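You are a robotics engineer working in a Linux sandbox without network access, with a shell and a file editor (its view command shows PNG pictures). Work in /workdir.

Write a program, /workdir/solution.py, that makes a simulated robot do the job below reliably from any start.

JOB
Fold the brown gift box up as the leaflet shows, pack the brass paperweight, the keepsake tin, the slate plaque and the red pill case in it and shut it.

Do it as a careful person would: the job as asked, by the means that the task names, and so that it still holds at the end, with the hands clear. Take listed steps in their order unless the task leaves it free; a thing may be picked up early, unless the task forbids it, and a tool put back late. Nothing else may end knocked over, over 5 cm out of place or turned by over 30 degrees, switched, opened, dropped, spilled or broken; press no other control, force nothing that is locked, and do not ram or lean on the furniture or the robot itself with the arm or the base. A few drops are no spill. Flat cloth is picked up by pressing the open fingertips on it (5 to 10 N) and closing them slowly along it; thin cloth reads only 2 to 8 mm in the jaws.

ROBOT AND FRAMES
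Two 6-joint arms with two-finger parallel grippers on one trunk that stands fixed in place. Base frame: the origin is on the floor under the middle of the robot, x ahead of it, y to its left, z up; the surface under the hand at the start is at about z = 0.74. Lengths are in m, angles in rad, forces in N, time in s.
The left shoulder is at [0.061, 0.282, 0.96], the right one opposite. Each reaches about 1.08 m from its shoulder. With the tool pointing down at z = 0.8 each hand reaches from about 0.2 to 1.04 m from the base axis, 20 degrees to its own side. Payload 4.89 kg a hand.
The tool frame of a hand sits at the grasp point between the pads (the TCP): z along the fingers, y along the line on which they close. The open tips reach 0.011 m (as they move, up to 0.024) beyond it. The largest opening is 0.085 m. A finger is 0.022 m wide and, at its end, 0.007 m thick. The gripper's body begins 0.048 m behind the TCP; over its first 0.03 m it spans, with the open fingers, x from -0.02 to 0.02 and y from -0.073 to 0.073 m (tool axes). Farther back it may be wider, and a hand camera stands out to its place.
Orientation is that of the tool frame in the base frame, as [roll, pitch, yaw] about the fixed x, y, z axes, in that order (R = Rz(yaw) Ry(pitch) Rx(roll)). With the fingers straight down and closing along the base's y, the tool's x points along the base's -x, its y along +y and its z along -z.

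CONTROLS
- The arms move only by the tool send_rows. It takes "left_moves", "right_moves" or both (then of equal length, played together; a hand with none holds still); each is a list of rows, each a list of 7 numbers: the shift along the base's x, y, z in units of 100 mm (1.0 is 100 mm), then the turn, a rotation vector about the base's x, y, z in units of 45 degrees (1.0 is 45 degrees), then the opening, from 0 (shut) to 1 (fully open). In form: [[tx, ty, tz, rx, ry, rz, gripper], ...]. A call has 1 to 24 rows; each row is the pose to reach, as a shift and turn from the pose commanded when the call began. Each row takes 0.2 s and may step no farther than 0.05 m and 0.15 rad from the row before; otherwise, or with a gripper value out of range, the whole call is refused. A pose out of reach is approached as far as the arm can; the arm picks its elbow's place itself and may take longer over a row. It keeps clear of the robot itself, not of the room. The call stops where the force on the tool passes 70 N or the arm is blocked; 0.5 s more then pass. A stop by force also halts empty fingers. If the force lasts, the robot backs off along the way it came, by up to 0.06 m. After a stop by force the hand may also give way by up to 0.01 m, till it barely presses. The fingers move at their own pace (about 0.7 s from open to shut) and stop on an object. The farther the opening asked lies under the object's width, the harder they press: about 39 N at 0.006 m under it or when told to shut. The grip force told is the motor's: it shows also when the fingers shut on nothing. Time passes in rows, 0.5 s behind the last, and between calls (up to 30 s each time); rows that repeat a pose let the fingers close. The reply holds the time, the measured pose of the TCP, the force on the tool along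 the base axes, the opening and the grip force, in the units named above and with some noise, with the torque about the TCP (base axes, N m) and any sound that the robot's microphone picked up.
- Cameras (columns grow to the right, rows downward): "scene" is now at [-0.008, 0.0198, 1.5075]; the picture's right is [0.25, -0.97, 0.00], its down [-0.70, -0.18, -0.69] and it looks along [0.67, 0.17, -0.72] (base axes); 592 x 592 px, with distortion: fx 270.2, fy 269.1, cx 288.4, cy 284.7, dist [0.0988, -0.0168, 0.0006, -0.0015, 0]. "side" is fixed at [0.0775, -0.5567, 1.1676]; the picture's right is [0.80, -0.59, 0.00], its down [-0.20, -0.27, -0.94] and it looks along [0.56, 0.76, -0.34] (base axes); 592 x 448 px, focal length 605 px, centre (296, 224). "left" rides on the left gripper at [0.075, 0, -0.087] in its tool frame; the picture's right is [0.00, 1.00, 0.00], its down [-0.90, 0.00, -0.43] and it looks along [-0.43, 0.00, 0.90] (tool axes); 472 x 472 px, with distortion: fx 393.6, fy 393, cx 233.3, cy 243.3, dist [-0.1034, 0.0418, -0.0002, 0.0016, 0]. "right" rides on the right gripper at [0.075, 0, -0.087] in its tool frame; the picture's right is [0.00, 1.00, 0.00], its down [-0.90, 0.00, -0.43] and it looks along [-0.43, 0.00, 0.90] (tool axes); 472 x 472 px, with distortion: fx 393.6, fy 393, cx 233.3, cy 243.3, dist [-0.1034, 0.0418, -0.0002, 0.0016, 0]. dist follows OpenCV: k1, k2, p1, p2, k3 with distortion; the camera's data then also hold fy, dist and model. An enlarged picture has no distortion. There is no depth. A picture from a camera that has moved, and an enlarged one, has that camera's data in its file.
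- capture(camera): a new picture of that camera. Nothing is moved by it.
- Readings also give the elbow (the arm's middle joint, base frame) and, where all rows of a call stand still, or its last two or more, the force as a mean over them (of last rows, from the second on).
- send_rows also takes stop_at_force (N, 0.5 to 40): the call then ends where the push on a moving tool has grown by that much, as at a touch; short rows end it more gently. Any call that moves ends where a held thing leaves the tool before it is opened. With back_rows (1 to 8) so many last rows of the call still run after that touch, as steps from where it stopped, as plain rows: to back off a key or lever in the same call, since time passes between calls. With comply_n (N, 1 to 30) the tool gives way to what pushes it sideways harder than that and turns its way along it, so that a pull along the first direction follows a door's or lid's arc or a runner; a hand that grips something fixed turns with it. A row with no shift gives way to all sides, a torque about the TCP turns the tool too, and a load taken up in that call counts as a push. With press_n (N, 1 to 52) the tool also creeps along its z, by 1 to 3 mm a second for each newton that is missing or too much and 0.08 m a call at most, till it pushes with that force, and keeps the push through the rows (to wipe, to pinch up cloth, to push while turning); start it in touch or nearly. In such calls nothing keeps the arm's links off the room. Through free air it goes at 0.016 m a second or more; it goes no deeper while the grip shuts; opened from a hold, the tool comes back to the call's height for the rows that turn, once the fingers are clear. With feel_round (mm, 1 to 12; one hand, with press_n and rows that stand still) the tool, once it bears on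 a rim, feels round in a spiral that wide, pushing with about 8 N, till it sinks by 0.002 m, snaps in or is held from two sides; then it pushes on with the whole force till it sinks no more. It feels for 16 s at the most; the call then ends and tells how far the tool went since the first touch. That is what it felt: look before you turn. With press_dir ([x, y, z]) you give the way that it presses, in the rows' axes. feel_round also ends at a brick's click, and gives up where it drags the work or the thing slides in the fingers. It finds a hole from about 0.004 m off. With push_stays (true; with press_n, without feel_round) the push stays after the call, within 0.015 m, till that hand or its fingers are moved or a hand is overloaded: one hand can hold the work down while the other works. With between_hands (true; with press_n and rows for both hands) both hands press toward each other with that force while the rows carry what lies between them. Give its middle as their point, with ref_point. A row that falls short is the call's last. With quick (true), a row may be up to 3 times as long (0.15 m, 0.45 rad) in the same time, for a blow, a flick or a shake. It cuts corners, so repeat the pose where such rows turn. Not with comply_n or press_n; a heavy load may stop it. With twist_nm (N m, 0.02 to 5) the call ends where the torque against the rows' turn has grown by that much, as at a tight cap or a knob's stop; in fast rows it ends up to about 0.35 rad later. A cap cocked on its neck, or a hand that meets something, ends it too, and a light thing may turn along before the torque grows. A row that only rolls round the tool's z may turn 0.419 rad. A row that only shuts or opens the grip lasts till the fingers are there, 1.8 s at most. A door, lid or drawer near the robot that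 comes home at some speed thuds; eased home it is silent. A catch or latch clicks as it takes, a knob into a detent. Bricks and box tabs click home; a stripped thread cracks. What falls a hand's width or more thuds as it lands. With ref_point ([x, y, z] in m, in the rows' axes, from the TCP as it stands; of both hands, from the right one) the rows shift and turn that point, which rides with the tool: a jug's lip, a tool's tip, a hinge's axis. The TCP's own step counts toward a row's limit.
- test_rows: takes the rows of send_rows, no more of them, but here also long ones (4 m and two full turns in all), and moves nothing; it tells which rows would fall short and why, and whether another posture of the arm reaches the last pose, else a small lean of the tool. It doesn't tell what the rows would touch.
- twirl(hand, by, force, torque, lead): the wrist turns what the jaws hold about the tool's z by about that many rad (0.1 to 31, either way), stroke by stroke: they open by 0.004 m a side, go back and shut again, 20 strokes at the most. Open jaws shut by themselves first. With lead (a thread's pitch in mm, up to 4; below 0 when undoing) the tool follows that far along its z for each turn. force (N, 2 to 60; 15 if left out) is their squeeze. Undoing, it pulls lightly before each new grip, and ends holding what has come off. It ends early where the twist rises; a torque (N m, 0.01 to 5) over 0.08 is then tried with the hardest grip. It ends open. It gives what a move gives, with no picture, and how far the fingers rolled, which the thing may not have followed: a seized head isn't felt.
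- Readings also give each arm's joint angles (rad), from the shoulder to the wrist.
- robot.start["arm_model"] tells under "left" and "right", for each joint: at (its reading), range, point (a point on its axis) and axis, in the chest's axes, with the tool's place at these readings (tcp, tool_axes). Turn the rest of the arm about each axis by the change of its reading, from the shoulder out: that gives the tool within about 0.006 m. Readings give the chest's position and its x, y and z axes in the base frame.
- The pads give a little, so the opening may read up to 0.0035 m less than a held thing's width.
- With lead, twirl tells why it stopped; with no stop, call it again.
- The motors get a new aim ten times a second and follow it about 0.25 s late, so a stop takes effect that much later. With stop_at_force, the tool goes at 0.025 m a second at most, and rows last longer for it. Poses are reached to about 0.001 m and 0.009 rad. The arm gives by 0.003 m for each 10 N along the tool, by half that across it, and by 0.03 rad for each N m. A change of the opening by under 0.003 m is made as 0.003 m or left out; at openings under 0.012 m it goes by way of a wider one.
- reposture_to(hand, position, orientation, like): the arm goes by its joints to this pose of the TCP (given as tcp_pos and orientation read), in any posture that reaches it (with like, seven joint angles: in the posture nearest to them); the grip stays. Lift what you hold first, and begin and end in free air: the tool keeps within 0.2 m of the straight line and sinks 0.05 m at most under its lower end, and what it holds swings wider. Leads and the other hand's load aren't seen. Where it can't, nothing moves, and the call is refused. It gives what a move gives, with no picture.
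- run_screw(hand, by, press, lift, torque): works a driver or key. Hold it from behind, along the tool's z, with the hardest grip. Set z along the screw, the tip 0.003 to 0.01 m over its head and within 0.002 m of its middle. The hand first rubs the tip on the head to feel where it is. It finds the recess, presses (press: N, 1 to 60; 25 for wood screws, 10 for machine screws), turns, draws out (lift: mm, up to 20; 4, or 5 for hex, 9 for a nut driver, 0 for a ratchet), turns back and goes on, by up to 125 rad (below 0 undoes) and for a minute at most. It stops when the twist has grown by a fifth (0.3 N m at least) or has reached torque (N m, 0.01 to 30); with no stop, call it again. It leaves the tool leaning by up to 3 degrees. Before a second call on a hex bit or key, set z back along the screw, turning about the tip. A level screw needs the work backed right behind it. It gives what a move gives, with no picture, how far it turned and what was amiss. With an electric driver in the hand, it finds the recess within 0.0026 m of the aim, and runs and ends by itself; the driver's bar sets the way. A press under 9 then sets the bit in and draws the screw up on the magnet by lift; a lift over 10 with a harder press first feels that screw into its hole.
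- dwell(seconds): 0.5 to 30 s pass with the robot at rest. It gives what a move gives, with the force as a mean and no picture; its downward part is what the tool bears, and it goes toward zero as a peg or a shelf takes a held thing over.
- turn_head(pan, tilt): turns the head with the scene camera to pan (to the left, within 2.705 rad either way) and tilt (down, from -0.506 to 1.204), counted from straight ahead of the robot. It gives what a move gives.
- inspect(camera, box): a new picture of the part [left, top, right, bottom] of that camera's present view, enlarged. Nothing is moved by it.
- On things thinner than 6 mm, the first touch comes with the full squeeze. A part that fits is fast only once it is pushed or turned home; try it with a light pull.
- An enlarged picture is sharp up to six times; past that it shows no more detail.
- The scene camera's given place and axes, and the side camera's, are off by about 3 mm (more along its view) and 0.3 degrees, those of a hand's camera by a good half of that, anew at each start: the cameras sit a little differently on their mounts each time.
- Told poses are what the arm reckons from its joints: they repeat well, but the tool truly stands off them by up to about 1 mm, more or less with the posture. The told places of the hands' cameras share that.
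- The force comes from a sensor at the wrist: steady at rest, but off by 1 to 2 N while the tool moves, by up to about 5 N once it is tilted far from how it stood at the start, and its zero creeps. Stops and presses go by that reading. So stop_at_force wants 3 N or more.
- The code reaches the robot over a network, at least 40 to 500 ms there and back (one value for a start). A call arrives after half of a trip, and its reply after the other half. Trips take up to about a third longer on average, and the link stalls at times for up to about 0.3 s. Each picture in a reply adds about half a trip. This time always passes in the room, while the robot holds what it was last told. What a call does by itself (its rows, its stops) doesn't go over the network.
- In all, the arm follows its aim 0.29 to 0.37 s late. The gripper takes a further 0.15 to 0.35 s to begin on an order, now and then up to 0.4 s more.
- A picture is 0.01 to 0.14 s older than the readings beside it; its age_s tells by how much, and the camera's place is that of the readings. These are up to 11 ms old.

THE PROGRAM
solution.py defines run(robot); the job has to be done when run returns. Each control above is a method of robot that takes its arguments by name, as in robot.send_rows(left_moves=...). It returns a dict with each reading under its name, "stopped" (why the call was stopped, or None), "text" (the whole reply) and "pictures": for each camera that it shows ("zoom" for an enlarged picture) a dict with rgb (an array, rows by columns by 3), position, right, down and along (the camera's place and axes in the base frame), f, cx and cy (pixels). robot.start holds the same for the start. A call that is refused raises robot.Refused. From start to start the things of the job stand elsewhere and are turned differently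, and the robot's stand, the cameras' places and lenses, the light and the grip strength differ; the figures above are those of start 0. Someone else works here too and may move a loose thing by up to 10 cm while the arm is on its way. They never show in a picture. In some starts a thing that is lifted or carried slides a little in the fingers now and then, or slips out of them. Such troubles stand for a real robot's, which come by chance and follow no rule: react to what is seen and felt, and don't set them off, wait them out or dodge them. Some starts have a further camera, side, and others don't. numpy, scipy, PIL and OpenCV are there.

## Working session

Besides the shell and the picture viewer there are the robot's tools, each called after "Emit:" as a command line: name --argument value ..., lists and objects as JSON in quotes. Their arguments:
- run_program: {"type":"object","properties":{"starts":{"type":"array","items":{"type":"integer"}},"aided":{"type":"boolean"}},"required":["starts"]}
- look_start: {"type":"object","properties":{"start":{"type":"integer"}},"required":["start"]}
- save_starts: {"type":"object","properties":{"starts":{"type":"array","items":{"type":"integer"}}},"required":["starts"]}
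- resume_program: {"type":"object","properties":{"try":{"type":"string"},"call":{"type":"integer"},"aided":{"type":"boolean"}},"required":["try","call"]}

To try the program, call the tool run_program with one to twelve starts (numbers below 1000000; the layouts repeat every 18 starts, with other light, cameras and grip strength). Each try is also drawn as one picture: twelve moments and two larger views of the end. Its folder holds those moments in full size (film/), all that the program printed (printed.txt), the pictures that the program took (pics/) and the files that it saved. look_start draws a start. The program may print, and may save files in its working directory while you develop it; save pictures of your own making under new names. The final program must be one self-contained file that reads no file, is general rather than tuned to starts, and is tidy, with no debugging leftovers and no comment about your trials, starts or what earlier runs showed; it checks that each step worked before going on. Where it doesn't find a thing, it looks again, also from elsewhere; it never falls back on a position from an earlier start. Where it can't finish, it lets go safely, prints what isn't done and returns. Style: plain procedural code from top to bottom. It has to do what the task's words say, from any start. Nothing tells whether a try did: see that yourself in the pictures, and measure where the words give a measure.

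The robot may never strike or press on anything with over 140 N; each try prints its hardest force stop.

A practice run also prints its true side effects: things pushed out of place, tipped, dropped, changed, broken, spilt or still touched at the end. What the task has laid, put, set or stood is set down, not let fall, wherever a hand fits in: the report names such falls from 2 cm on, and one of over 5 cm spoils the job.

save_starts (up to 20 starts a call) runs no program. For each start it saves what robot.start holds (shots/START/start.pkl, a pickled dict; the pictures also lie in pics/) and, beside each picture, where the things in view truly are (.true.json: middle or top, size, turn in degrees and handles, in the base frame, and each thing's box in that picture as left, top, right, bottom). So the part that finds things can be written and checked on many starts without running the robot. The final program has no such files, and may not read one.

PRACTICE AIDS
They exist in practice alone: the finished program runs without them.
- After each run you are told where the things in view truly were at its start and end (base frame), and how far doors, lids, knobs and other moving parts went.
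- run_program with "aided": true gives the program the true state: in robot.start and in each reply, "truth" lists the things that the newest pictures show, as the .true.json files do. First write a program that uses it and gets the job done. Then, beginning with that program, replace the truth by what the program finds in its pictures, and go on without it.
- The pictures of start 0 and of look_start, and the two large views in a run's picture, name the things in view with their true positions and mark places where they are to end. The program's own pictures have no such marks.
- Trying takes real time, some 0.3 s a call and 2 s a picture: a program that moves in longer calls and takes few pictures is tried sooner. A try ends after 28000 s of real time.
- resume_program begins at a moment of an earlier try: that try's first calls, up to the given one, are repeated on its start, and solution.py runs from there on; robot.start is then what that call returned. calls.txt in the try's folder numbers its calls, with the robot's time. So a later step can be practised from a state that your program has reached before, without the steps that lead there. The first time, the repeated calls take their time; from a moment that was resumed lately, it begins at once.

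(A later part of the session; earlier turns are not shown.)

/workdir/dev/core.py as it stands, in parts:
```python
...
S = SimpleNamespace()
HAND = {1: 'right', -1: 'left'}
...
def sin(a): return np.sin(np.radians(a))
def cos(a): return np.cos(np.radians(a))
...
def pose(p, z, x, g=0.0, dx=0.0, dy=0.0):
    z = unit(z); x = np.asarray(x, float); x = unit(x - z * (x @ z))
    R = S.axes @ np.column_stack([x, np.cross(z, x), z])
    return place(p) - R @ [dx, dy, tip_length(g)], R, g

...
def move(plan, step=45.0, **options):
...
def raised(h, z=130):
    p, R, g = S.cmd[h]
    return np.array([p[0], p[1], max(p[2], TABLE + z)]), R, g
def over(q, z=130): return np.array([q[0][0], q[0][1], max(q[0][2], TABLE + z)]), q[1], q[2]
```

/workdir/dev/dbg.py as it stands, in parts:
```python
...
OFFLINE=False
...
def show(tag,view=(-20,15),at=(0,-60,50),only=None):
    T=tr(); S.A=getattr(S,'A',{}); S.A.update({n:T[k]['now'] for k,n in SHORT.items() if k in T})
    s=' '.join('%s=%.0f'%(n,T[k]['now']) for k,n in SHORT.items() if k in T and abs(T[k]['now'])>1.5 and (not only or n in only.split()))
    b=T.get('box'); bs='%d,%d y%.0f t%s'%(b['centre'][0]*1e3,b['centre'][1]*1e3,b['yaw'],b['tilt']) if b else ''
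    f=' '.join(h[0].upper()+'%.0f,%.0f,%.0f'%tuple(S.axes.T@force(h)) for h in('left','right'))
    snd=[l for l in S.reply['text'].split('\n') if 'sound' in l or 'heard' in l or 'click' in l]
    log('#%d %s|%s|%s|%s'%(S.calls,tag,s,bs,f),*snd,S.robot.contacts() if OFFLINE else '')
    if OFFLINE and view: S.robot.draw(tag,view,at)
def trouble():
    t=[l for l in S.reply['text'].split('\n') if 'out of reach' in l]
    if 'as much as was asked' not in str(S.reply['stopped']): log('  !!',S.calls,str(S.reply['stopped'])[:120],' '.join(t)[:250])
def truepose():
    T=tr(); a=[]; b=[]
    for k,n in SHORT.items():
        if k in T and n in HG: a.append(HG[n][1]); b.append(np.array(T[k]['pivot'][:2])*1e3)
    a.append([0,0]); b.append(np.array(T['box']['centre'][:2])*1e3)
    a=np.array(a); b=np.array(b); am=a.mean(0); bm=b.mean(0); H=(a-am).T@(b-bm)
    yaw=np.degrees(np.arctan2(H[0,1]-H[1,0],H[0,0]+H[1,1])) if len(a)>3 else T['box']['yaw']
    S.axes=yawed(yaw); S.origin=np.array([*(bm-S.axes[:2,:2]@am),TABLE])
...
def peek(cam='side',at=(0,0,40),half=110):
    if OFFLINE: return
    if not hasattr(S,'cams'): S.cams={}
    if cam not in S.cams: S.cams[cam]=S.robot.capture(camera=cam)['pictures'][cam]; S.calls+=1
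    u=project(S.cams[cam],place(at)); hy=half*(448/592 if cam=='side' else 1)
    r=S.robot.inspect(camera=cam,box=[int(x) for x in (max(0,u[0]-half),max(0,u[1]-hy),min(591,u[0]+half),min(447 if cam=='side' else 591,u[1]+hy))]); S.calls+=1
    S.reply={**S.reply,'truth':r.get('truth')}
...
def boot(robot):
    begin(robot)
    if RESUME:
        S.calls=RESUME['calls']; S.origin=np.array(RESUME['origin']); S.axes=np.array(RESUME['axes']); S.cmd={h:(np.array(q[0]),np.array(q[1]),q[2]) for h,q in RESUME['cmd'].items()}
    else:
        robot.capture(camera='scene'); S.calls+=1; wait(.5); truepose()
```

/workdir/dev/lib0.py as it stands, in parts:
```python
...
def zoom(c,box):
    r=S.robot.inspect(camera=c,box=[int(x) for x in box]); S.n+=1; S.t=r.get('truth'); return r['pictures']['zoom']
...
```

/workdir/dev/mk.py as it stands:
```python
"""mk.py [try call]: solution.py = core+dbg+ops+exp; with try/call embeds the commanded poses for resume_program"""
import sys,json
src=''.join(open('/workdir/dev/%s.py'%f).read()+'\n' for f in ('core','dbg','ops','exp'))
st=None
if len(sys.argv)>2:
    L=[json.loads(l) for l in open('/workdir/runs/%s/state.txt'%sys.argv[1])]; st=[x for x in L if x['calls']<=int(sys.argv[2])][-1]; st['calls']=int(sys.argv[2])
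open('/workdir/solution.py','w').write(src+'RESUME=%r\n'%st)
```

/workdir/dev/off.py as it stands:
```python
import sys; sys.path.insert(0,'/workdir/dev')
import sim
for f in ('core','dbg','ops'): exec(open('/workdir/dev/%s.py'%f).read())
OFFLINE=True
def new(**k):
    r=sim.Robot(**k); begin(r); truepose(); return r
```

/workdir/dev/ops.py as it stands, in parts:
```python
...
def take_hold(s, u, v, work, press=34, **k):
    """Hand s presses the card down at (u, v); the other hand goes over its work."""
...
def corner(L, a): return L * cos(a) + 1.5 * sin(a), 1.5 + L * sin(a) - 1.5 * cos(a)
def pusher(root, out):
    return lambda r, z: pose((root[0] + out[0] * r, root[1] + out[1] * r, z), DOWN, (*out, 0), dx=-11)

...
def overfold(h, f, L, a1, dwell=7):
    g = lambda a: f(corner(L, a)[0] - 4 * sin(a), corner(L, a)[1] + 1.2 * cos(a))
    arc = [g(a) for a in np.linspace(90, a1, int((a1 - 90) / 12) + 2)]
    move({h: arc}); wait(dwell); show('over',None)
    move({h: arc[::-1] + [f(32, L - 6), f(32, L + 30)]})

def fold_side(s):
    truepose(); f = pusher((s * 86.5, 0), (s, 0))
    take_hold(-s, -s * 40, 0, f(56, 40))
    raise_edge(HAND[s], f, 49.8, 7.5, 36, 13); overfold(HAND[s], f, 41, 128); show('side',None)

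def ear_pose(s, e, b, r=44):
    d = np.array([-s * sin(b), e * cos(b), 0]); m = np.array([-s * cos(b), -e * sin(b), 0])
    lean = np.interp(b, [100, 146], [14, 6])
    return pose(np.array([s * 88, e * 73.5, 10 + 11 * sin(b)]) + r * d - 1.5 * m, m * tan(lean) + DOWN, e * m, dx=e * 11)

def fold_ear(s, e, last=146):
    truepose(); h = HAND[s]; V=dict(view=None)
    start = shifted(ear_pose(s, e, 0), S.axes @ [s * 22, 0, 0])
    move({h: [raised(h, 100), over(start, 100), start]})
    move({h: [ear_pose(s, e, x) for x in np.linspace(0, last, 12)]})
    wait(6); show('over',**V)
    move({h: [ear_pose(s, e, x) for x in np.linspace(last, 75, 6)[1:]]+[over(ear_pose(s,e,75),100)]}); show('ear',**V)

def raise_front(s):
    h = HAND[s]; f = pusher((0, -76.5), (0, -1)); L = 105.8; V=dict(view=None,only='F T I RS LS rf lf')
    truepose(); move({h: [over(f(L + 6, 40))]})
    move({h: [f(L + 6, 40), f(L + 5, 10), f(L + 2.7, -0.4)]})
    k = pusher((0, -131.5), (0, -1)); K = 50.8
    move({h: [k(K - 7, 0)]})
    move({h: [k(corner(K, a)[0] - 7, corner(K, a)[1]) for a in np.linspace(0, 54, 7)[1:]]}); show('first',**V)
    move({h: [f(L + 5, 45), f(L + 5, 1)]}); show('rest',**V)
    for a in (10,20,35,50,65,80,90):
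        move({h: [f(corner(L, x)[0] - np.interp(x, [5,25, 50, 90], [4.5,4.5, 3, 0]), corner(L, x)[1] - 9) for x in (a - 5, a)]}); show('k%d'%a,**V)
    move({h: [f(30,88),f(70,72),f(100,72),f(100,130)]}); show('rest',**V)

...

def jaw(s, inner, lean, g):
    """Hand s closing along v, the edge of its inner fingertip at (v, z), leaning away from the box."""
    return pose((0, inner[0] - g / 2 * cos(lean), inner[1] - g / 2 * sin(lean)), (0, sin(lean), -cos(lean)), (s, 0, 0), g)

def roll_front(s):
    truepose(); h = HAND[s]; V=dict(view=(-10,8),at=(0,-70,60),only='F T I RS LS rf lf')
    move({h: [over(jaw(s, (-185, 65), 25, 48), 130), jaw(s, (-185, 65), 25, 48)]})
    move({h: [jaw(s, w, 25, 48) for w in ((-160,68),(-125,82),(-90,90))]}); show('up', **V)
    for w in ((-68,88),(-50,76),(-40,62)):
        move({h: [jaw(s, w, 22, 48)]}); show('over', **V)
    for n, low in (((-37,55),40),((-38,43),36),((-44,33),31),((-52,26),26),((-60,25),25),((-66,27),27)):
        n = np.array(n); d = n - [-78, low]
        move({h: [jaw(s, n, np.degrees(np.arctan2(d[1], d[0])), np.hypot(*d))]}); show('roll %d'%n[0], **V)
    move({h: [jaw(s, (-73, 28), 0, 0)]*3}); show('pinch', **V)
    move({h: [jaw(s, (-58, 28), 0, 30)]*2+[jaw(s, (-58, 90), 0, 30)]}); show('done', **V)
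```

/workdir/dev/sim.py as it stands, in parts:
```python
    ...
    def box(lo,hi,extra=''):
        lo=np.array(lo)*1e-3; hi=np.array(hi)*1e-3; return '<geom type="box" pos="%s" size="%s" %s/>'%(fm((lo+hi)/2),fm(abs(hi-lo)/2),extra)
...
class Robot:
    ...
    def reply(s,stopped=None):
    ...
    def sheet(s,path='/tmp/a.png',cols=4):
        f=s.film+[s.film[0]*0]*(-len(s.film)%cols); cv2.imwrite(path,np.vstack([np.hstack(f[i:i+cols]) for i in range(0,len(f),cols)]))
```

```bash
cd /workdir; ls runs/016_start2
python3 - <<'E'
s=open('/workdir/dev/ops.py').read()
i=s.index('def raise_front'); s=s[:i]
s=s.replace("overfold(HAND[s], f, 41, 128)","overfold(HAND[s], f, 41, 151)")
s+='''def jaw(s, inner, lean, g):
    """Hand s closing along v, the edge of its inner fingertip at (v, z), leaning away from the box."""
    return pose((0, inner[0] - g / 2 * cos(lean), inner[1] - g / 2 * sin(lean)), (0, sin(lean), -cos(lean)), (s, 0, 0), g)

def curl_front(s):
    h = HAND[s]; V=dict(view=None,only='F T I')
    truepose(); k = pusher((0, -131.5), (0, -1)); K = 50.8
    move({h: [raised(h), over(k(K + 6, 40))]})
    move({h: [k(K + 6, 40), k(K + 5, 10), k(K + 2.7, -0.4)]})
    move({h: [k(K - 7, 0)]})
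    move({h: [k(corner(K, a)[0] - 7, corner(K, a)[1]) for a in np.linspace(0, 54, 7)[1:]]}); show('first',**V)
    move({h: [k(K + 5, 42), k(K + 5, 2)]}); show('rest',**V)
    f = pusher((0, -135), (0, -1)); L = 47.3
    move({h: [f(corner(L, a)[0] - np.interp(a, [40, 70], [7, 4]), max(2, corner(L, a)[1] - 9)) for a in np.linspace(15, 90, 9)]}); show('up',**V)
    overfold(h, f, 39, 140, dwell=2); show('curl',**V)

def lift_front(s):
    h = HAND[s]; V=dict(view=(-10,8),at=(0,-70,60),only='F T I RS LS rf lf')
    def q(a, b, g, r=28):
        knee = np.array([-76.5 - 58.5 * cos(a), 1.5 + 58.5 * sin(a)])
        return pose((0, *(knee + r * np.array([-cos(b), sin(b)]))), (0, cos(b), -sin(b)), (s, 0, 0), g)
    move({h: [raised(h), over(q(0, 78, 36))]})
    move({h: [q(0, 78, 36)]}); move({h: [q(0, 78, 0)]}); show('grip',**V)
    move({h: [q(a, 78 + a * 0.3, 0) for a in np.linspace(0, 55, 7)[1:]]}); show('lifted',**V)
    move({h: [q(a, 78 + a * 0.3, 0) for a in (45,35,28)]})
    move({h: [q(28, 90, 40)]}); move({h: [q(28, 90, 40, 70)]}); show('rest',**V)

def roll_front(s):
    truepose(); h = HAND[s]; V=dict(view=(-10,8),at=(0,-70,60),only='F T I RS LS rf lf')
    def j(out, lean, g): return jaw(s, np.array(out) + g * np.array([cos(lean), sin(lean)]), lean, g)
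    move({h: [j((-150, 90), 30, 70)]})
    move({h: [j((-140, 40), 40, 85), j((-130, 25), 40, 85)]}); show('at', **V)
    for w,l,g in (((-112,25),40,85),((-95,30),38,75),((-78,36),35,58)):
        move({h: [j(w, l, g)]}); show('up', **V)
    for n, low in (((-37,55),38),((-38,43),34),((-44,33),30),((-52,26),26),((-60,25),25),((-66,25),25)):
        n = np.array(n); d = n - [-78, low]
        move({h: [jaw(s, n, np.degrees(np.arctan2(d[1], d[0])), np.hypot(*d))]}); show('roll %d'%n[0], **V)
    move({h: [jaw(s, (-73, 25), 0, 0)]*3}); show('pinch', **V)
    move({h: [jaw(s, (-73, 18), 0, 0)]*3}); show('down', **V)
    move({h: [jaw(s, (-58, 22), 0, 30)]*2+[jaw(s, (-58, 90), 0, 30)]}); show('done', **V)
'''
open('/workdir/dev/ops.py','w').write(s)
E
cat > /tmp/t.py <<'E'
exec(open('/workdir/dev/off.py').read())
r=new(pre=dict(RS=140,LS=140,lf=140,rf=140,lb=140,rb=140))
take_hold(-1,-30,45,pusher((0,-131.5),(0,-1))(56,40))
curl_front(1); lift_front(1); roll_front(1); r.sheet()
E
time python3 /tmp/t.py
```

```text
calls.txt
film
film.png
pics
printed.txt
solution.py
#8 first|T=31 I=20|532,100 y-90 t0|L-1,7,28 R2,-12,6 box-f.l0:28 I-f.r0:12
#9 rest|T=12 I=6|532,100 y-90 t0|L-1,7,28 R0,0,0 box-f.l0:28
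#10 up|F=5 T=54 I=26|532,99 y-90 t0|L-1,6,28 R0,-5,3 box-f.l0:28 I-f.r0:5
#12 over|T=112 I=24 RS=84 LS=84 rf=84 lf=84 rb=84 lb=84|532,99 y-90 t0|L-0,5,28 R-0,-2,6 box-f.l0:28 I-f.r0:5
#13 curl|T=70 I=14|532,99 y-90 t0|L-0,4,28 R0,0,0 box-f.l0:28
#16 grip|T=58 I=17 RS=84 LS=84 rf=84 lf=84|531,99 y-90 t0|L-0,2,28 R-1,10,2 box-f.l0:28 I-f.r0:33
#17 lifted|F=43 T=44 I=6 RS=84 LS=84 rf=84 lf=84|530,99 y-90 t2|L0,0,32 R-1,-4,-7 box-f.l0:32 I-f.r0:24
#20 rest|F=20 T=63 I=14 RS=84 LS=84 rf=84 lf=84|530,99 y-90 t0|L0,-1,28 R0,0,0 box-f.l0:28
#22 at|F=20 T=66 I=14 RS=84 LS=84 rf=84 lf=84|530,99 y-90 t0|L0,-1,28 R0,0,0 box-f.l0:28
#23 up|F=25 T=90 I=14 RS=84 LS=84 rf=84 lf=84|531,99 y-90 t0|L-0,3,28 R1,-17,9 box-f.l0:28 T-f.r0:19
#24 up|F=37 T=106 I=12 RS=85 LS=85 rf=92 lf=92|535,100 y-89 t0|L-1,9,28 R2,-27,19 box-f.l0:28 T-f.r0:32
#25 up|F=55 T=95 I=13 RS=85 LS=85 rf=92 lf=92|537,100 y-89 t0|L-2,13,28 R3,-30,37 box-f.l0:28 T-f.r0:47
#26 roll -37|F=60 T=100 I=11 RS=89 LS=89 rf=89 lf=89|537,100 y-89 t0|L-2,13,28 R2,-21,34 box-f.l0:28 I-rf:1 I-lf:1 T-f.r0:35 I-f.r0:4
#27 roll -38|F=58 T=106 I=6 RS=90 LS=90 rf=89 lf=89|537,100 y-89 t0|L-2,12,28 R2,-21,41 box-f.l0:28 I-rf:3 I-lf:3 T-f.r0:29 I-f.r0:15
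#28 roll -44|F=61 T=99 I=16 RS=90 LS=90 rf=111 lf=111|537,100 y-89 t0|L-2,11,28 R2,-15,60 box-f.l0:28 I-rf:26 I-lf:26 T-f.r0:2 I-f.r0:61
  !! 29 limit 
#29 roll -52|F=58 T=95 I=21 RS=90 LS=90 rf=93 lf=93|537,100 y-89 t0|L0,0,0 R0,-1,7 I-rf:4 I-lf:4 I-f.r0:7
  !! 30 limit 
#30 roll -60|F=57 T=92 I=25 RS=90 LS=90 rf=89 lf=89|537,100 y-89 t0|L0,0,0 R0,0,7 I-rf:5 I-lf:5 I-f.r0:7
  !! 31 limit 
#31 roll -66|F=55 T=90 I=28 RS=91 LS=91 rf=89 lf=89|537,100 y-89 t0|L0,0,0 R0,0,7 I-rf:4 I-lf:4 I-f.r0:6
  !! 32 limit 
#32 pinch|F=52 T=91 I=28 RS=90 LS=90 rf=89 lf=89|537,100 y-89 t0|L0,0,0 R0,-1,6 I-rf:3 I-lf:3 I-f.r0:6
  !! 33 limit 
#33 down|F=50 T=91 I=28 RS=90 LS=90 rf=89 lf=89|537,100 y-89 t0|L0,0,0 R0,-1,4 I-rf:1 I-lf:1 I-f.r0:4
  !! 34 limit 
#34 done|F=50 T=92 I=28 RS=90 LS=90 rf=96 lf=96|543,100 y-89 t0|L0,0,0 R0,-2,5 I-rf:2 I-lf:2 I-f.r0:5
real	0m6.771s
user	0m6.811s
sys	0m0.080s
```

View /tmp/a.png

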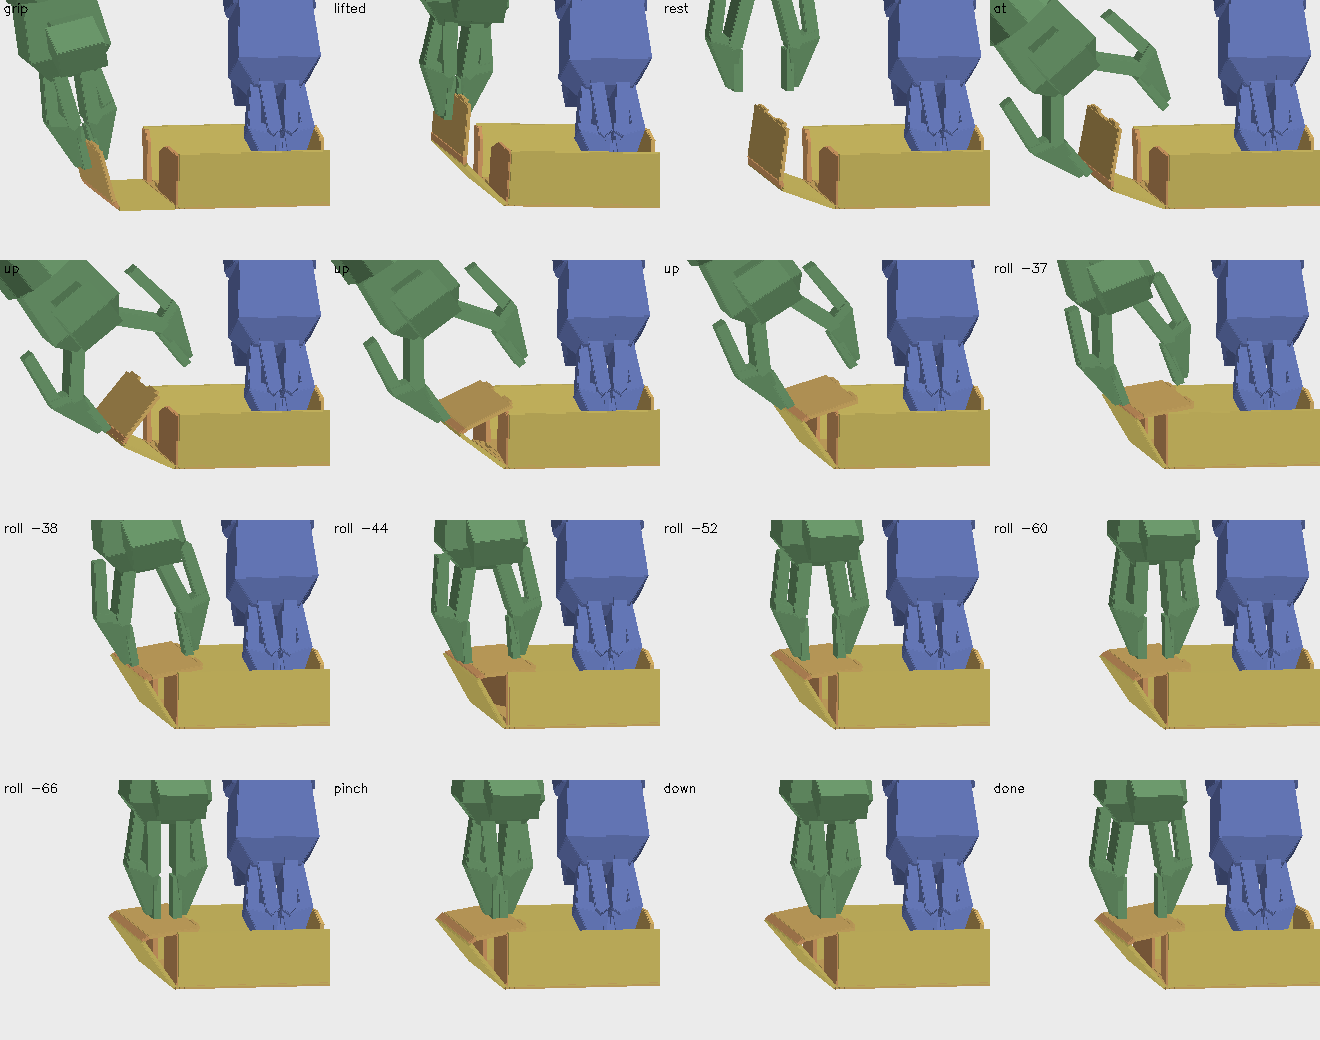

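```bash
cd /workdir; sed -n '/^def raise_front/,/^def run/p;/^def curl/,/^def run/p' runs/018_start2/solution.py | head -30; sed -n '/^def run/,$p' runs/018_start2/solution.py | cut -c1-220 | head -30
```

```text
def curl_front(s):
    h = HAND[s]; f = pusher((0, -76.5), (0, -1)); L = 105.8; V=dict(view=None)
    truepose(); move({h: [over(f(L + 6, 40))]})
    move({h: [f(L + 6, 40), f(L + 5, 10), f(L + 2.7, -0.4)]})
    move({h: [f(L - 6, 0)]}); show('in',**V)
    move({h: [f(corner(L, a)[0] - 6, corner(L, a)[1]) for a in (5, 10, 15)]}); show('first',**V)
    move({h: [f(L + 5, 25), f(L + 5, 0)]}); show('rest',**V)
    k = pusher((0, -131.5), (0, -1)); K = 51
    move({h: [k(K - 6, 0)]})
    for a in (15,30,50,70,90):
        move({h:[k(corner(K,x)[0]-np.interp(x,[40,80],[6,4]),max(0,corner(K,x)[1]-6)) for x in (a-8,a)]}); show('k%d'%a,**V)
    g = lambda a: k(corner(40, a)[0] - 4 * sin(a), 3 + corner(40, a)[1] + 1.2 * cos(a))
    for a in (110,130,150):
        move({h:[g(a-10),g(a)]}); show('k%d'%a,**V)
    wait(7)
    move({h:[g(a) for a in (135,120,105,90)]+[k(25,36)]}); show('rest',**V)

def run(robot):
def run(robot):
    boot(robot)
    fold_side(1); fold_side(-1); peek()
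    fold_ear(-1,1); fold_ear(-1,-1); peek()
    take_hold(-1,-40,30,ear_pose(1,1,0)); show('held')
    fold_ear(1,1); fold_ear(1,-1); peek(at=(0,-60,30))
    curl_front(1); peek(at=(0,-60,30))

RESUME=None
```

```bash
cd /workdir; python3 - <<'E'
s=open('/workdir/dev/ops.py').read()
s=s.replace("""    move({h: [k(corner(K, a)[0] - 7, corner(K, a)[1]) for a in np.linspace(0, 54, 7)[1:]]}); show('first',**V)
    move({h: [k(K + 5, 42), k(K + 5, 2)]}); show('rest',**V)
    f = pusher((0, -135), (0, -1)); L = 47.3
    move({h: [f(corner(L, a)[0] - np.interp(a, [40, 70], [7, 4]), max(2, corner(L, a)[1] - 9)) for a in np.linspace(15, 90, 9)]}); show('up',**V)
    overfold(h, f, 39, 140, dwell=2); show('curl',**V)
""","""    move({h: [k(corner(K, a)[0] - 7, corner(K, a)[1] * 0.85) for a in np.linspace(0, 45, 6)[1:]]}); show('first',**V)
    move({h: [k(K + 5, 35), k(K + 5, 1)]}); show('rest',**V)
    f = pusher((0, -135), (0, -1)); L = 47.3
    move({h: [f(corner(L, a)[0] - np.interp(a, [40, 70], [7, 4]), max(1, corner(L, a)[1] - 12)) for a in np.linspace(15, 90, 9)]}); show('up',**V)
    overfold(h, f, 37, 144, dwell=2); show('curl',**V)
""")
s=s.replace("""for a in np.linspace(0, 55, 7)[1:]]}); show('lifted',**V)
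    move({h: [q(a, 78 + a * 0.3, 0) for a in (45,35,28)]})
    move({h: [q(28, 90, 40)]}); move({h: [q(28, 90, 40, 70)]}); show('rest',**V)""","""for a in np.linspace(0, 78, 8)[1:]]}); show('lifted',**V)
    move({h: [q(a, 78 + a * 0.4, 0) for a in (60,45)]+[q(36, 105, 0)]})
    move({h: [q(36, 105, 40)]}); move({h: [q(36, 105, 40, 70)]}); show('rest',**V)""").replace("78 + a * 0.3","78 + a * 0.4")
s=s.replace("""    move({h: [j((-150, 90), 30, 70)]})
    move({h: [j((-140, 40), 40, 85), j((-130, 25), 40, 85)]}); show('at', **V)
    for w,l,g in (((-112,25),40,85),((-95,30),38,75),((-78,36),35,58)):""","""    move({h: [j((-150, 90), 30, 85)]})
    move({h: [j((-140, 40), 35, 85), j((-128, 17), 35, 85)]}); show('at', **V)
    for w,l,g in (((-105,17),35,85),((-90,20),35,85),((-78,34),35,70),((-78,36),32,52)):""")
open('/workdir/dev/ops.py','w').write(s)
E
cat > /tmp/t.py <<'E'
exec(open('/workdir/dev/off.py').read())
r=new(pre=dict(RS=140,LS=140,lf=140,rf=140,lb=140,rb=140,I=135))
take_hold(-1,-30,45,pusher((0,-131.5),(0,-1))(56,40))
lift_front(1); roll_front(1); r.sheet(cols=5)
E
time python3 /tmp/t.py
```

```text
#7 grip|I=78 RS=84 LS=84 rf=84 lf=84|529,99 y-90 t0|L-0,2,28 R0,-0,0 box-f.l0:28 I-f.r0:26
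#8 lifted|F=74 T=-3 I=41 RS=83 LS=83 rf=88 lf=88|530,99 y-90 t0|L-0,2,28 R0,-6,-3 box-f.l0:28 I-f.r0:30
#11 rest|F=39 I=76 RS=84 LS=84 rf=85 lf=85|529,99 y-90 t0|L-0,2,28 R0,0,0 box-f.l0:28
#13 at|F=39 I=80 RS=84 LS=84 rf=84 lf=84|529,99 y-90 t0|L0,1,28 R0,0,0 box-f.l0:28
#14 up|F=42 I=81 RS=84 LS=84 rf=84 lf=84|529,99 y-90 t0|L0,1,28 R-0,-0,-0 box-f.l0:28
#15 up|F=55 I=81 RS=84 LS=84 rf=85 lf=85|529,99 y-90 t0|L0,1,28 R-0,-2,-0 box-f.l0:28 F-f.r0:1 T-f.r0:1
#16 up|F=76 I=81 RS=84 LS=84 rf=88 lf=88|530,99 y-90 t3|L0,2,33 R1,-9,-7 box-f.l0:33 F-f.r0:10
#17 up|F=70 I=97 RS=84 LS=84 rf=88 lf=88|531,99 y-90 t3|L0,4,35 R2,-10,-8 box-f.l0:35 F-f.r0:16 I-f.r0:5
#18 roll -37|F=67 T=2 I=110 RS=84 LS=84 rf=87 lf=87|532,99 y-89 t4|L-0,6,36 R2,-9,-9 box-f.l0:37 F-f.r0:17 I-f.r0:6
#19 roll -38|F=75 I=115 RS=84 LS=84 rf=88 lf=88|532,99 y-89 t2|L-0,6,33 R1,-3,-8 box-f.l0:33 F-f.r0:10 T-f.r0:10 I-f.r0:16
#20 roll -44|F=78 T=4 I=119 RS=87 LS=87 rf=89 lf=89|532,100 y-90 t1|L-1,5,31 R-0,-0,-7 box-f.l0:31 I-rf:1 I-lf:1 T-f.r0:40 I-f.r0:39
#21 roll -52|F=79 T=5 I=123 RS=89 LS=89 rf=89 lf=89|531,100 y-90 t0|L-1,3,29 R-1,3,-7 box-f.l0:29 F-rf:1 I-rf:3 F-lf:1 I-lf:3 T-f.r0:40 I-f.r0:43
#22 roll -60|F=80 T=5 I=125 RS=90 LS=90 rf=89 lf=89|530,100 y-90 t0|L-0,-1,28 R-2,8,-7 box-f.l0:29 F-rf:2 I-rf:6 F-lf:2 I-lf:6 T-f.r0:37 I-f.r0:45
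#23 roll -66|F=80 T=5 I=126 RS=90 LS=90 rf=90 lf=90|528,100 y-90 t0|L0,-5,29 R-2,12,-8 box-f.l0:29 I-rf:11 I-lf:11 T-f.r0:34 I-f.r0:45
#24 pinch|F=81 T=5 I=127 RS=90 LS=90 rf=90 lf=90|527,100 y-90 t0|L0,-6,28 R-2,13,-7 box-f.l0:28 F-rf:1 I-rf:14 F-lf:1 I-lf:14 T-f.r0:35 I-f.r0:48
#25 down|F=90 T=27 I=141 RS=91 LS=91 rf=90 lf=90|527,99 y-90 t0|L1,-6,28 R-1,-1,-7 box-f.l0:28 F-rf:72 I-rf:88 B-rb:1 F-lf:72 I-lf:88 F-f.r0:40 I-f.r0:39
#26 done|F=56 T=14 I=97 RS=89 LS=89 rf=88 lf=88|527,99 y-90 t0|L1,-5,28 R0,0,0 box-f.l0:28
real	0m5.488s
user	0m5.621s
sys	0m0.072s
```

View /tmp/a.png

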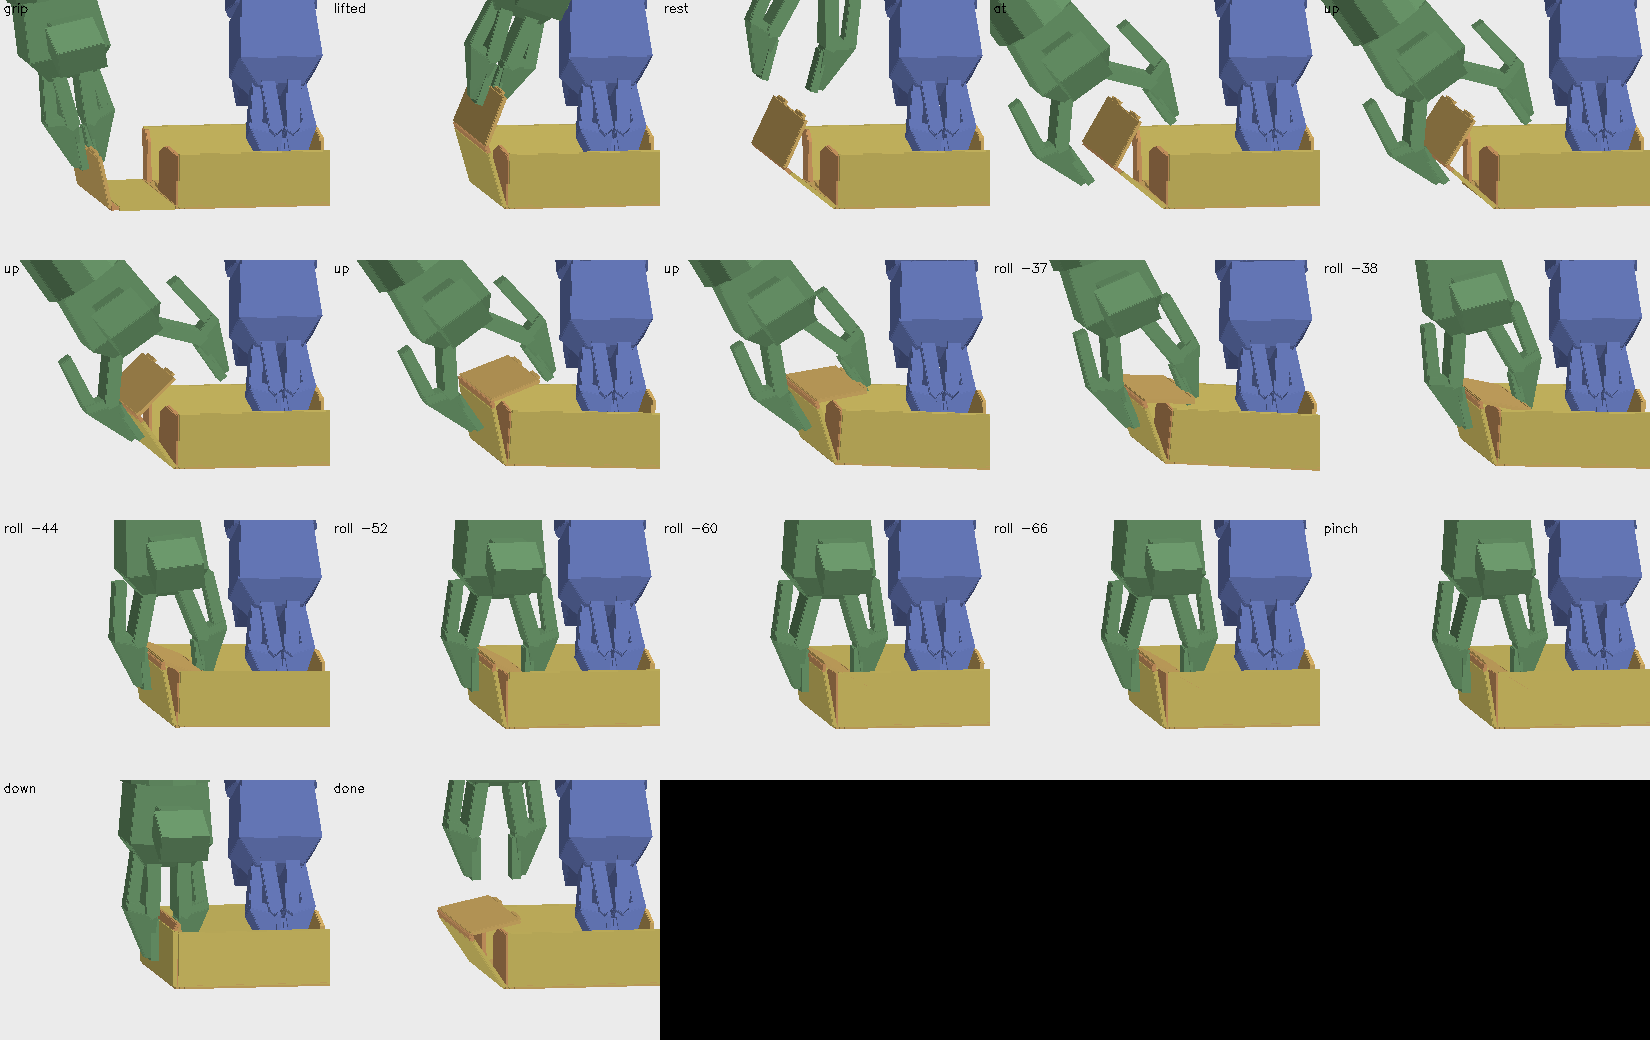

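```bash
cd /workdir; python3 - <<'E'
s=open('/workdir/dev/ops.py').read()
i=s.index('def roll_front'); s=s[:i]+'''def roll_front(s):
    truepose(); h = HAND[s]; V=dict(view=(-10,8),at=(0,-70,60),only='F T I RS LS rf lf')
    def j(out, lean, g): return jaw(s, np.array(out) + g * np.array([cos(lean), sin(lean)]), lean, g)
    move({h: [j((-150, 90), 30, 85)]})
    move({h: [j((-140, 40), 30, 85), j((-128, 17), 30, 85)]}); show('at', **V)
    for w,l,g in (((-105,20),30,85),((-86,32),30,85),((-74,43),28,70),((-73,43),24,48)):
        move({h: [j(w, l, g)]}); show('up', **V)
    for n, o in (((-35,50),(-73,40)),((-40,38),(-74,34)),((-49,27),(-75,26)),((-58,20),(-76,20)),((-66,15),(-77,15))):
        n = np.array(n); d = n - o
        move({h: [jaw(s, n, np.degrees(np.arctan2(d[1], d[0])), np.hypot(*d))]*2}); show('roll %d'%n[0], **V)
    move({h: [jaw(s, (-73, 14), 0, 0)]*3}); show('pinch', **V)
    move({h: [jaw(s, (-73, 8), 0, 0)]*3}); show('down', **V)
    move({h: [jaw(s, (-58, 14), 0, 30)]*2+[jaw(s, (-58, 90), 0, 30)]}); show('done', **V)
'''
open('/workdir/dev/ops.py','w').write(s)
E
sed -i 's/r.sheet(cols=5)/r.film=r.film[5:]; r.sheet(cols=4)/' /tmp/t.py; python3 /tmp/t.py | cut -c1-190
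```

```text
#7 grip|I=78 RS=84 LS=84 rf=84 lf=84|529,99 y-90 t0|L-0,2,28 R0,-0,0 box-f.l0:28 I-f.r0:26
#8 lifted|F=74 T=-3 I=41 RS=83 LS=83 rf=88 lf=88|530,99 y-90 t0|L-0,2,28 R0,-6,-3 box-f.l0:28 I-f.r0:30
#11 rest|F=39 I=76 RS=84 LS=84 rf=85 lf=85|529,99 y-90 t0|L-0,2,28 R0,0,0 box-f.l0:28
#13 at|F=39 I=80 RS=84 LS=84 rf=84 lf=84|529,99 y-90 t0|L0,1,28 R0,0,0 box-f.l0:28
#14 up|F=46 I=81 RS=84 LS=84 rf=84 lf=84|529,99 y-90 t0|L0,1,28 R-0,-1,-0 box-f.l0:28 T-f.r0:1
#15 up|F=70 I=81 RS=84 LS=84 rf=87 lf=87|529,99 y-90 t0|L0,1,28 R-0,-6,-3 box-f.l0:28 F-f.r0:6
#16 up|F=90 I=81 RS=84 LS=84 rf=90 lf=90|530,99 y-90 t0|L0,2,28 R0,-8,-4 box-f.l0:28 F-rf:2 F-lf:2 F-f.r0:8
#17 up|F=86 T=-3 I=92 RS=84 LS=84 rf=91 lf=91|530,99 y-90 t0|L0,3,28 R1,-10,-4 box-f.l0:28 F-f.r0:26 I-f.r0:15
#18 roll -35|F=80 T=-4 I=112 RS=84 LS=84 rf=89 lf=89|532,99 y-89 t0|L-0,6,28 R2,-14,0 box-f.l0:28 F-f.r0:40 I-f.r0:25
#19 roll -40|F=83 I=118 RS=84 LS=84 rf=89 lf=89|532,99 y-90 t0|L-0,6,28 R1,-5,8 box-f.l0:28 F-f.r0:8 T-f.r0:32 I-f.r0:37
#20 roll -49|F=89 T=6 I=139 RS=88 LS=88 rf=90 lf=90|531,99 y-90 t0|L-0,5,28 R0,-2,2 box-f.l0:28 F-rf:1 I-rf:1 F-lf:1 I-lf:1 F-f.r0:6 I-f.r0:4
#21 roll -58|F=90 T=13 I=144 RS=89 LS=88 rf=90 lf=90|531,99 y-90 t0|L-0,4,28 R0,3,10 box-f.l0:28 F-rf:15 I-rf:19 F-lf:19 I-lf:14 F-f.r0:8 I-f.r0:11
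#22 roll -66|F=90 T=36 I=135 RS=89 LS=89 rf=90 lf=90|531,99 y-90 t0|L0,4,28 R0,5,10 box-f.l0:28 F-rf:16 I-rf:20 F-lf:27 I-lf:27 F-f.r0:7 I-f.r0:14
#23 pinch|F=90 T=50 I=129 RS=89 LS=89 rf=90 lf=90|531,99 y-90 t0|L0,3,28 R0,3,9 box-f.l0:28 F-rf:24 I-rf:42 F-lf:34 I-lf:33 F-f.r0:36 I-f.r0:38
#24 down|F=90 T=52 I=128 RS=89 LS=89 rf=90 lf=90|531,99 y-90 t0|L0,3,28 R0,2,24 box-f.l0:28 F-rf:19 I-rf:32 F-lf:22 I-lf:23 F-f.r0:34 I-f.r0:32
#25 done|F=56 T=29 I=93 RS=88 LS=88 rf=88 lf=88|531,99 y-90 t0|L0,2,28 R0,0,0 box-f.l0:28
```

```bash
cd /workdir; python3 - <<'E'
s=open('/workdir/dev/dbg.py').read()
s=s.replace("""' '.join(t)[:250])
""","""' '.join(t)[:250])
    if not OFFLINE and ('limit' in str(S.reply['stopped']) or t): raise Abort()
class Abort(Exception): pass
def run(robot):
    try: boot(robot); main()
    except Abort: show('abort'); peek(at=(0,-30,30))
""")
s=s.replace("'sound' in l or","'sound' in l.lower() or 'microphone' in l or")
open('/workdir/dev/dbg.py','w').write(s)
E
cat > dev/exp.py <<'E'
def main():
    fold_side(1); fold_side(-1); peek()
    fold_ear(-1,1); fold_ear(-1,-1)
    take_hold(-1,-30,45,ear_pose(1,1,0)) if False else take_hold(-1,-40,30,ear_pose(1,1,0)); show('held')
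    fold_ear(1,1); fold_ear(1,-1); peek(at=(0,-60,30))
    curl_front(1); peek(at=(0,-60,30))
    lift_front(1); peek(at=(0,-60,30))
    roll_front(1); peek(at=(0,-60,30))
E
python3 dev/mk.py
```

```text
(no output)
```

Emit:
run_program --starts '[2]' --aided true

```text
start 2: the program ran to its end; ended at 202 s after 83 calls; force stops 1, the hardest at 104 N; side effects: gift box is still touched; gift box inner is still touched; picture: runs/021_start2/film.png
truly, at the start (base frame, m): brown gift box middle [0.534, 0.083, 0.741], turned -95.0 degrees; brass paperweight middle [0.603, -0.203, 0.748], turned 76.0 degrees; brown gift box inside top [0.536, 0.082, 0.743], turned -95.0 degrees; keepsake tin middle [0.497, -0.188, 0.749], turned -98.0 degrees; slate plaque middle [0.695, -0.197, 0.748], turned -159.0 degrees; red pill case middle [0.77, -0.308, 0.748], turned -66.0 degrees; brown gift box left back ear middle [0.644, 0.186, 0.741], turned to 0.0 degrees (shut 90.0, open 0.0); brown gift box left lid wing middle [0.744, 0.167, 0.741], turned to 0.0 degrees (shut 90.0, open 0.0); brown gift box back wall middle [0.636, 0.074, 0.741], turned to -0.0 degrees (shut 90.0, open 0.0); brown gift box lid middle [0.732, 0.066, 0.741], turned to 0.0 degrees (shut 90.0, open 0.0); blue column middle [0.598, -0.51, 0.767], turned -90.0 degrees; brown gift box left side middle [0.543, 0.194, 0.741], turned to -0.0 degrees (shut 90.0, open 0.0); brown gift box lid flap middle [0.825, 0.059, 0.741], turned to 0.0 degrees (shut 90.0, open 0.0); gold star middle [0.488, -0.53, 0.77], turned -90.0 degrees; brown gift box right lid wing middle [0.727, -0.035, 0.741], turned to 0.0 degrees (shut 90.0, open 0.0); brown gift box right back ear middle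 [0.626, -0.037, 0.741], turned to 0.0 degrees (shut 90.0, open 0.0)
truly, at the end (base frame, m): brown gift box middle [0.532, 0.084, 0.741], turned -94.0 degrees; brass paperweight middle [0.603, -0.203, 0.748], turned 76.0 degrees; brown gift box inside top [0.533, 0.084, 0.743], turned -94.0 degrees; keepsake tin middle [0.497, -0.188, 0.749], turned -98.0 degrees; slate plaque middle [0.695, -0.197, 0.748], turned -159.0 degrees; red pill case middle [0.77, -0.308, 0.748], turned -66.0 degrees; brown gift box inner wall middle [0.434, 0.091, 0.8], turned to 89.3 degrees (shut 90.0, open 0.0); brown gift box left back ear middle [0.612, 0.138, 0.769], turned to 84.4 degrees (shut 90.0, open 0.0); brown gift box left side middle [0.539, 0.172, 0.767], turned to 86.3 degrees (shut 90.0, open 0.0); brown gift box wall top middle [0.417, 0.093, 0.781], turned to 3.1 degrees (shut 90.0, open 0.0); brown gift box front wall middle [0.437, 0.091, 0.76], turned to 45.5 degrees (shut 90.0, open 0.0); brown gift box back wall middle [0.634, 0.076, 0.742], turned to 0.1 degrees (shut 90.0, open 0.0); brown gift box right front ear middle [0.452, 0.031, 0.769], turned to 85.0 degrees (shut 90.0, open 0.0); brown gift box left front ear middle [0.461, 0.148, 0.769], turned to 84.7 degrees (shut 90.0, open 0.0); brown gift box right back ear middle [0.603, 0.018, 0.769], turned to 85.3 degrees (shut 90.0, open 0.0); brown gift box right side middle [0.525, -0.004, 0.767], turned to 86.2 degrees (shut 90.0, open 0.0)
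truly, parts that move: brown gift box left back ear turns from 90 (shut) to 0 (open) degrees: 0 at the start, -27.9 to 144.1 on the way, 84.4 at the end; brown gift box left lid wing turns from 90 (shut) to 0 (open) degrees: 0 at the start, 0 to 0 on the way, 0 at the end; brown gift box back wall turns from 90 (shut) to 0 (open) degrees: -0 at the start, -0 to 0.1 on the way, 0.1 at the end; brown gift box lid turns from 90 (shut) to 0 (open) degrees: 0 at the start, 0 to 0 on the way, -0 at the end; brown gift box left side turns from 90 (shut) to 0 (open) degrees: -0 at the start, -0 to 146.6 on the way, 86.3 at the end; brown gift box lid flap turns from 90 (shut) to 0 (open) degrees: 0 at the start, 0 to 0 on the way, 0 at the end; brown gift box right lid wing turns from 90 (shut) to 0 (open) degrees: 0 at the start, 0 to 0 on the way, 0 at the end; brown gift box right back ear turns from 90 (shut) to 0 (open) degrees: 0 at the start, -27.5 to 145.7 on the way, 85.3 at the end
```

```bash
cd /workdir; cut -c1-200 runs/021_start2/log.txt; cat > dev/zooms.py <<'E'
import cv2,numpy as np,glob,sys
fs=sorted(glob.glob('/workdir/runs/%s*/pics/*zoom.png'%sys.argv[1]),key=lambda f:int(f.split('/')[-1].split('_')[0]))
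n=int(sys.argv[2]) if len(sys.argv)>2 else 4; fs=fs[-n:]
w=500 if n<=4 else 400
ims=[cv2.resize(cv2.imread(f),(w,int(w*.757)),interpolation=cv2.INTER_AREA) for f in fs]; c=2 if n<=4 else 3
ims+=[ims[0]*0]*(-len(ims)%c)
cv2.imwrite('/tmp/a.png',np.vstack([np.hstack(ims[i:i+c]) for i in range(0,len(ims),c)]))
E
python3 dev/zooms.py 021
```

```text
#9 first|RS=37|534,85 y-95 t0|L-6,-5,28 R14,-1,5 
#10 rest|RS=13|534,85 y-95 t0|L-6,-5,28 R0,0,0 
#13 over|RS=146 rf=-28 rb=-28|535,85 y-95 t0|L-6,-4,28 R5,-1,8 
#14 side|RS=86 rf=-12 rb=-12|535,85 y-95 t0|L-6,-5,29 R0,0,-0 
#21 first|RS=86 LS=38 rf=-12 rb=-12|534,83 y-95 t0|L-12,-1,4 R8,-1,25 
#22 rest|RS=86 LS=14 rf=-12 rb=-12|534,83 y-95 t0|L0,0,0 R8,-1,26 
#25 over|RS=86 LS=147 rf=-12 lf=-28 rb=-12 lb=-28|534,83 y-95 t0|L-5,-2,8 R7,-1,25 
#26 side|RS=86 LS=86 rf=-12 lf=-13 rb=-12 lb=-13|534,83 y-95 t0|L-0,-0,-0 R7,-1,26 
#32 over|RS=86 LS=82 rf=-12 lf=-13 rb=-12 lb=144|534,83 y-95 t0|L0,1,0 R4,-1,26 
#33 ear|RS=86 LS=81 rf=-12 rb=-12 lb=85|534,84 y-95 t0|L1,-1,0 R4,-1,25 
#36 over|RS=86 LS=80 rf=-12 lf=144 rb=-12 lb=85|534,84 y-94 t0|L-0,0,0 R3,-1,25 
#37 ear|RS=86 LS=80 rf=-12 lf=85 rb=-12 lb=85|534,84 y-94 t0|L-1,0,-1 R3,-0,25 
#41 held|RS=86 LS=80 lf=85 rb=-12 lb=85|533,84 y-94 t0|L0,-2,27 R-0,-0,-2 
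#44 over|RS=81 LS=80 rf=-12 lf=85 rb=146 lb=85|534,84 y-94 t0|L0,-2,27 R-0,0,0 
#45 ear|RS=81 LS=80 lf=85 rb=86 lb=85|534,84 y-94 t0|L0,-2,27 R-0,-0,-1 
#48 over|RS=79 LS=80 rf=145 lf=85 rb=86 lb=85|534,84 y-94 t0|L0,-2,27 R-0,-0,0 
#49 ear|RS=79 LS=80 rf=85 lf=85 rb=86 lb=85|534,84 y-94 t0|L-0,-2,27 R-0,0,-1 
#54 first|T=14 I=27|538,84 y-94 t0|L-2,5,24 R6,-19,11 
#55 rest|I=8|538,84 y-94 t0|L-2,4,25 R-0,-0,0 
#56 up|F=9 T=14 I=64|539,84 y-94 t0|L-1,6,24 R-0,-3,1 
#58 over|F=3 T=10 I=133 RS=79 LS=80 rf=85 lf=85 rb=86 lb=84|539,84 y-94 t0|L-1,6,25 R0,-3,2 
#59 curl|I=74|539,83 y-94 t0|L-1,6,25 R0,0,-0 
#63 grip|I=74 RS=79 LS=80 rf=85 lf=85|538,83 y-94 t0|L-1,3,26 R-0,5,0 
#64 lifted|F=75 I=35 RS=79 LS=80 rf=86 lf=86|537,83 y-94 t0|L0,-0,27 R-1,-1,-8 
#67 rest|F=35 I=69 RS=79 LS=80 rf=85 lf=85|536,84 y-94 t0|L-0,-1,27 R-0,-1,-0 
#70 at|F=35 I=69 RS=79 LS=80 rf=85 lf=85|536,83 y-94 t0|L-1,-1,27 R0,1,0 
#71 up|F=46 I=69 RS=79 LS=80 rf=85 lf=85|536,83 y-94 t0|L-1,-1,26 R1,-1,0 
#72 up|F=73 I=69 RS=79 LS=80 rf=85 lf=86|536,83 y-94 t0|L-1,-0,27 R1,-3,-3 
#73 up|F=90 I=69 RS=79 LS=80 rf=90 lf=90|536,83 y-94 t0|L-0,1,27 R-0,-6,-4 
#74 up|F=88 T=-6 I=76 RS=79 LS=80 rf=89 lf=89|536,83 y-94 t0|L-1,0,26 R2,-6,-0 
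#75 roll -35|F=85 T=-5 I=88 RS=79 LS=80 rf=88 lf=88|536,83 y-94 t0|L-1,0,26 R0,-6,4 
#76 roll -40|F=84 T=-2 I=97 RS=79 LS=80 rf=88 lf=88|536,83 y-94 t0|L-1,0,26 R1,-5,8 
#77 roll -49|F=84 I=101 RS=80 LS=80 rf=89 lf=88|536,83 y-94 t0|L-1,-0,26 R3,5,15 
#78 roll -58|F=84 T=3 I=103 RS=82 LS=81 rf=88 lf=88|536,83 y-94 t0|L-1,-1,27 R0,15,14 
#79 roll -66|F=84 T=4 I=106 RS=83 LS=83 rf=88 lf=88|533,84 y-95 t0|L-1,-6,29 R-2,17,12 
#80 pinch|F=84 T=4 I=109 RS=84 LS=84 rf=88 lf=88|532,83 y-95 t0|L-0,-8,29 R-2,21,9 
#81 down|F=86 T=4 I=120 RS=86 LS=86 rf=89 lf=89|531,83 y-95 t0|L1,-10,30 R-3,20,4 
  !! 82 stopped in row 4 (left hand): the force on the tool passed its limit at 104 N (the readings are from after the stop); th 
#82 abort|F=46 T=3 I=89 RS=86 LS=86 rf=85 lf=85 rb=85 lb=84|532,84 y-94 t0|L0,-1,2 R1,-0,1 
```

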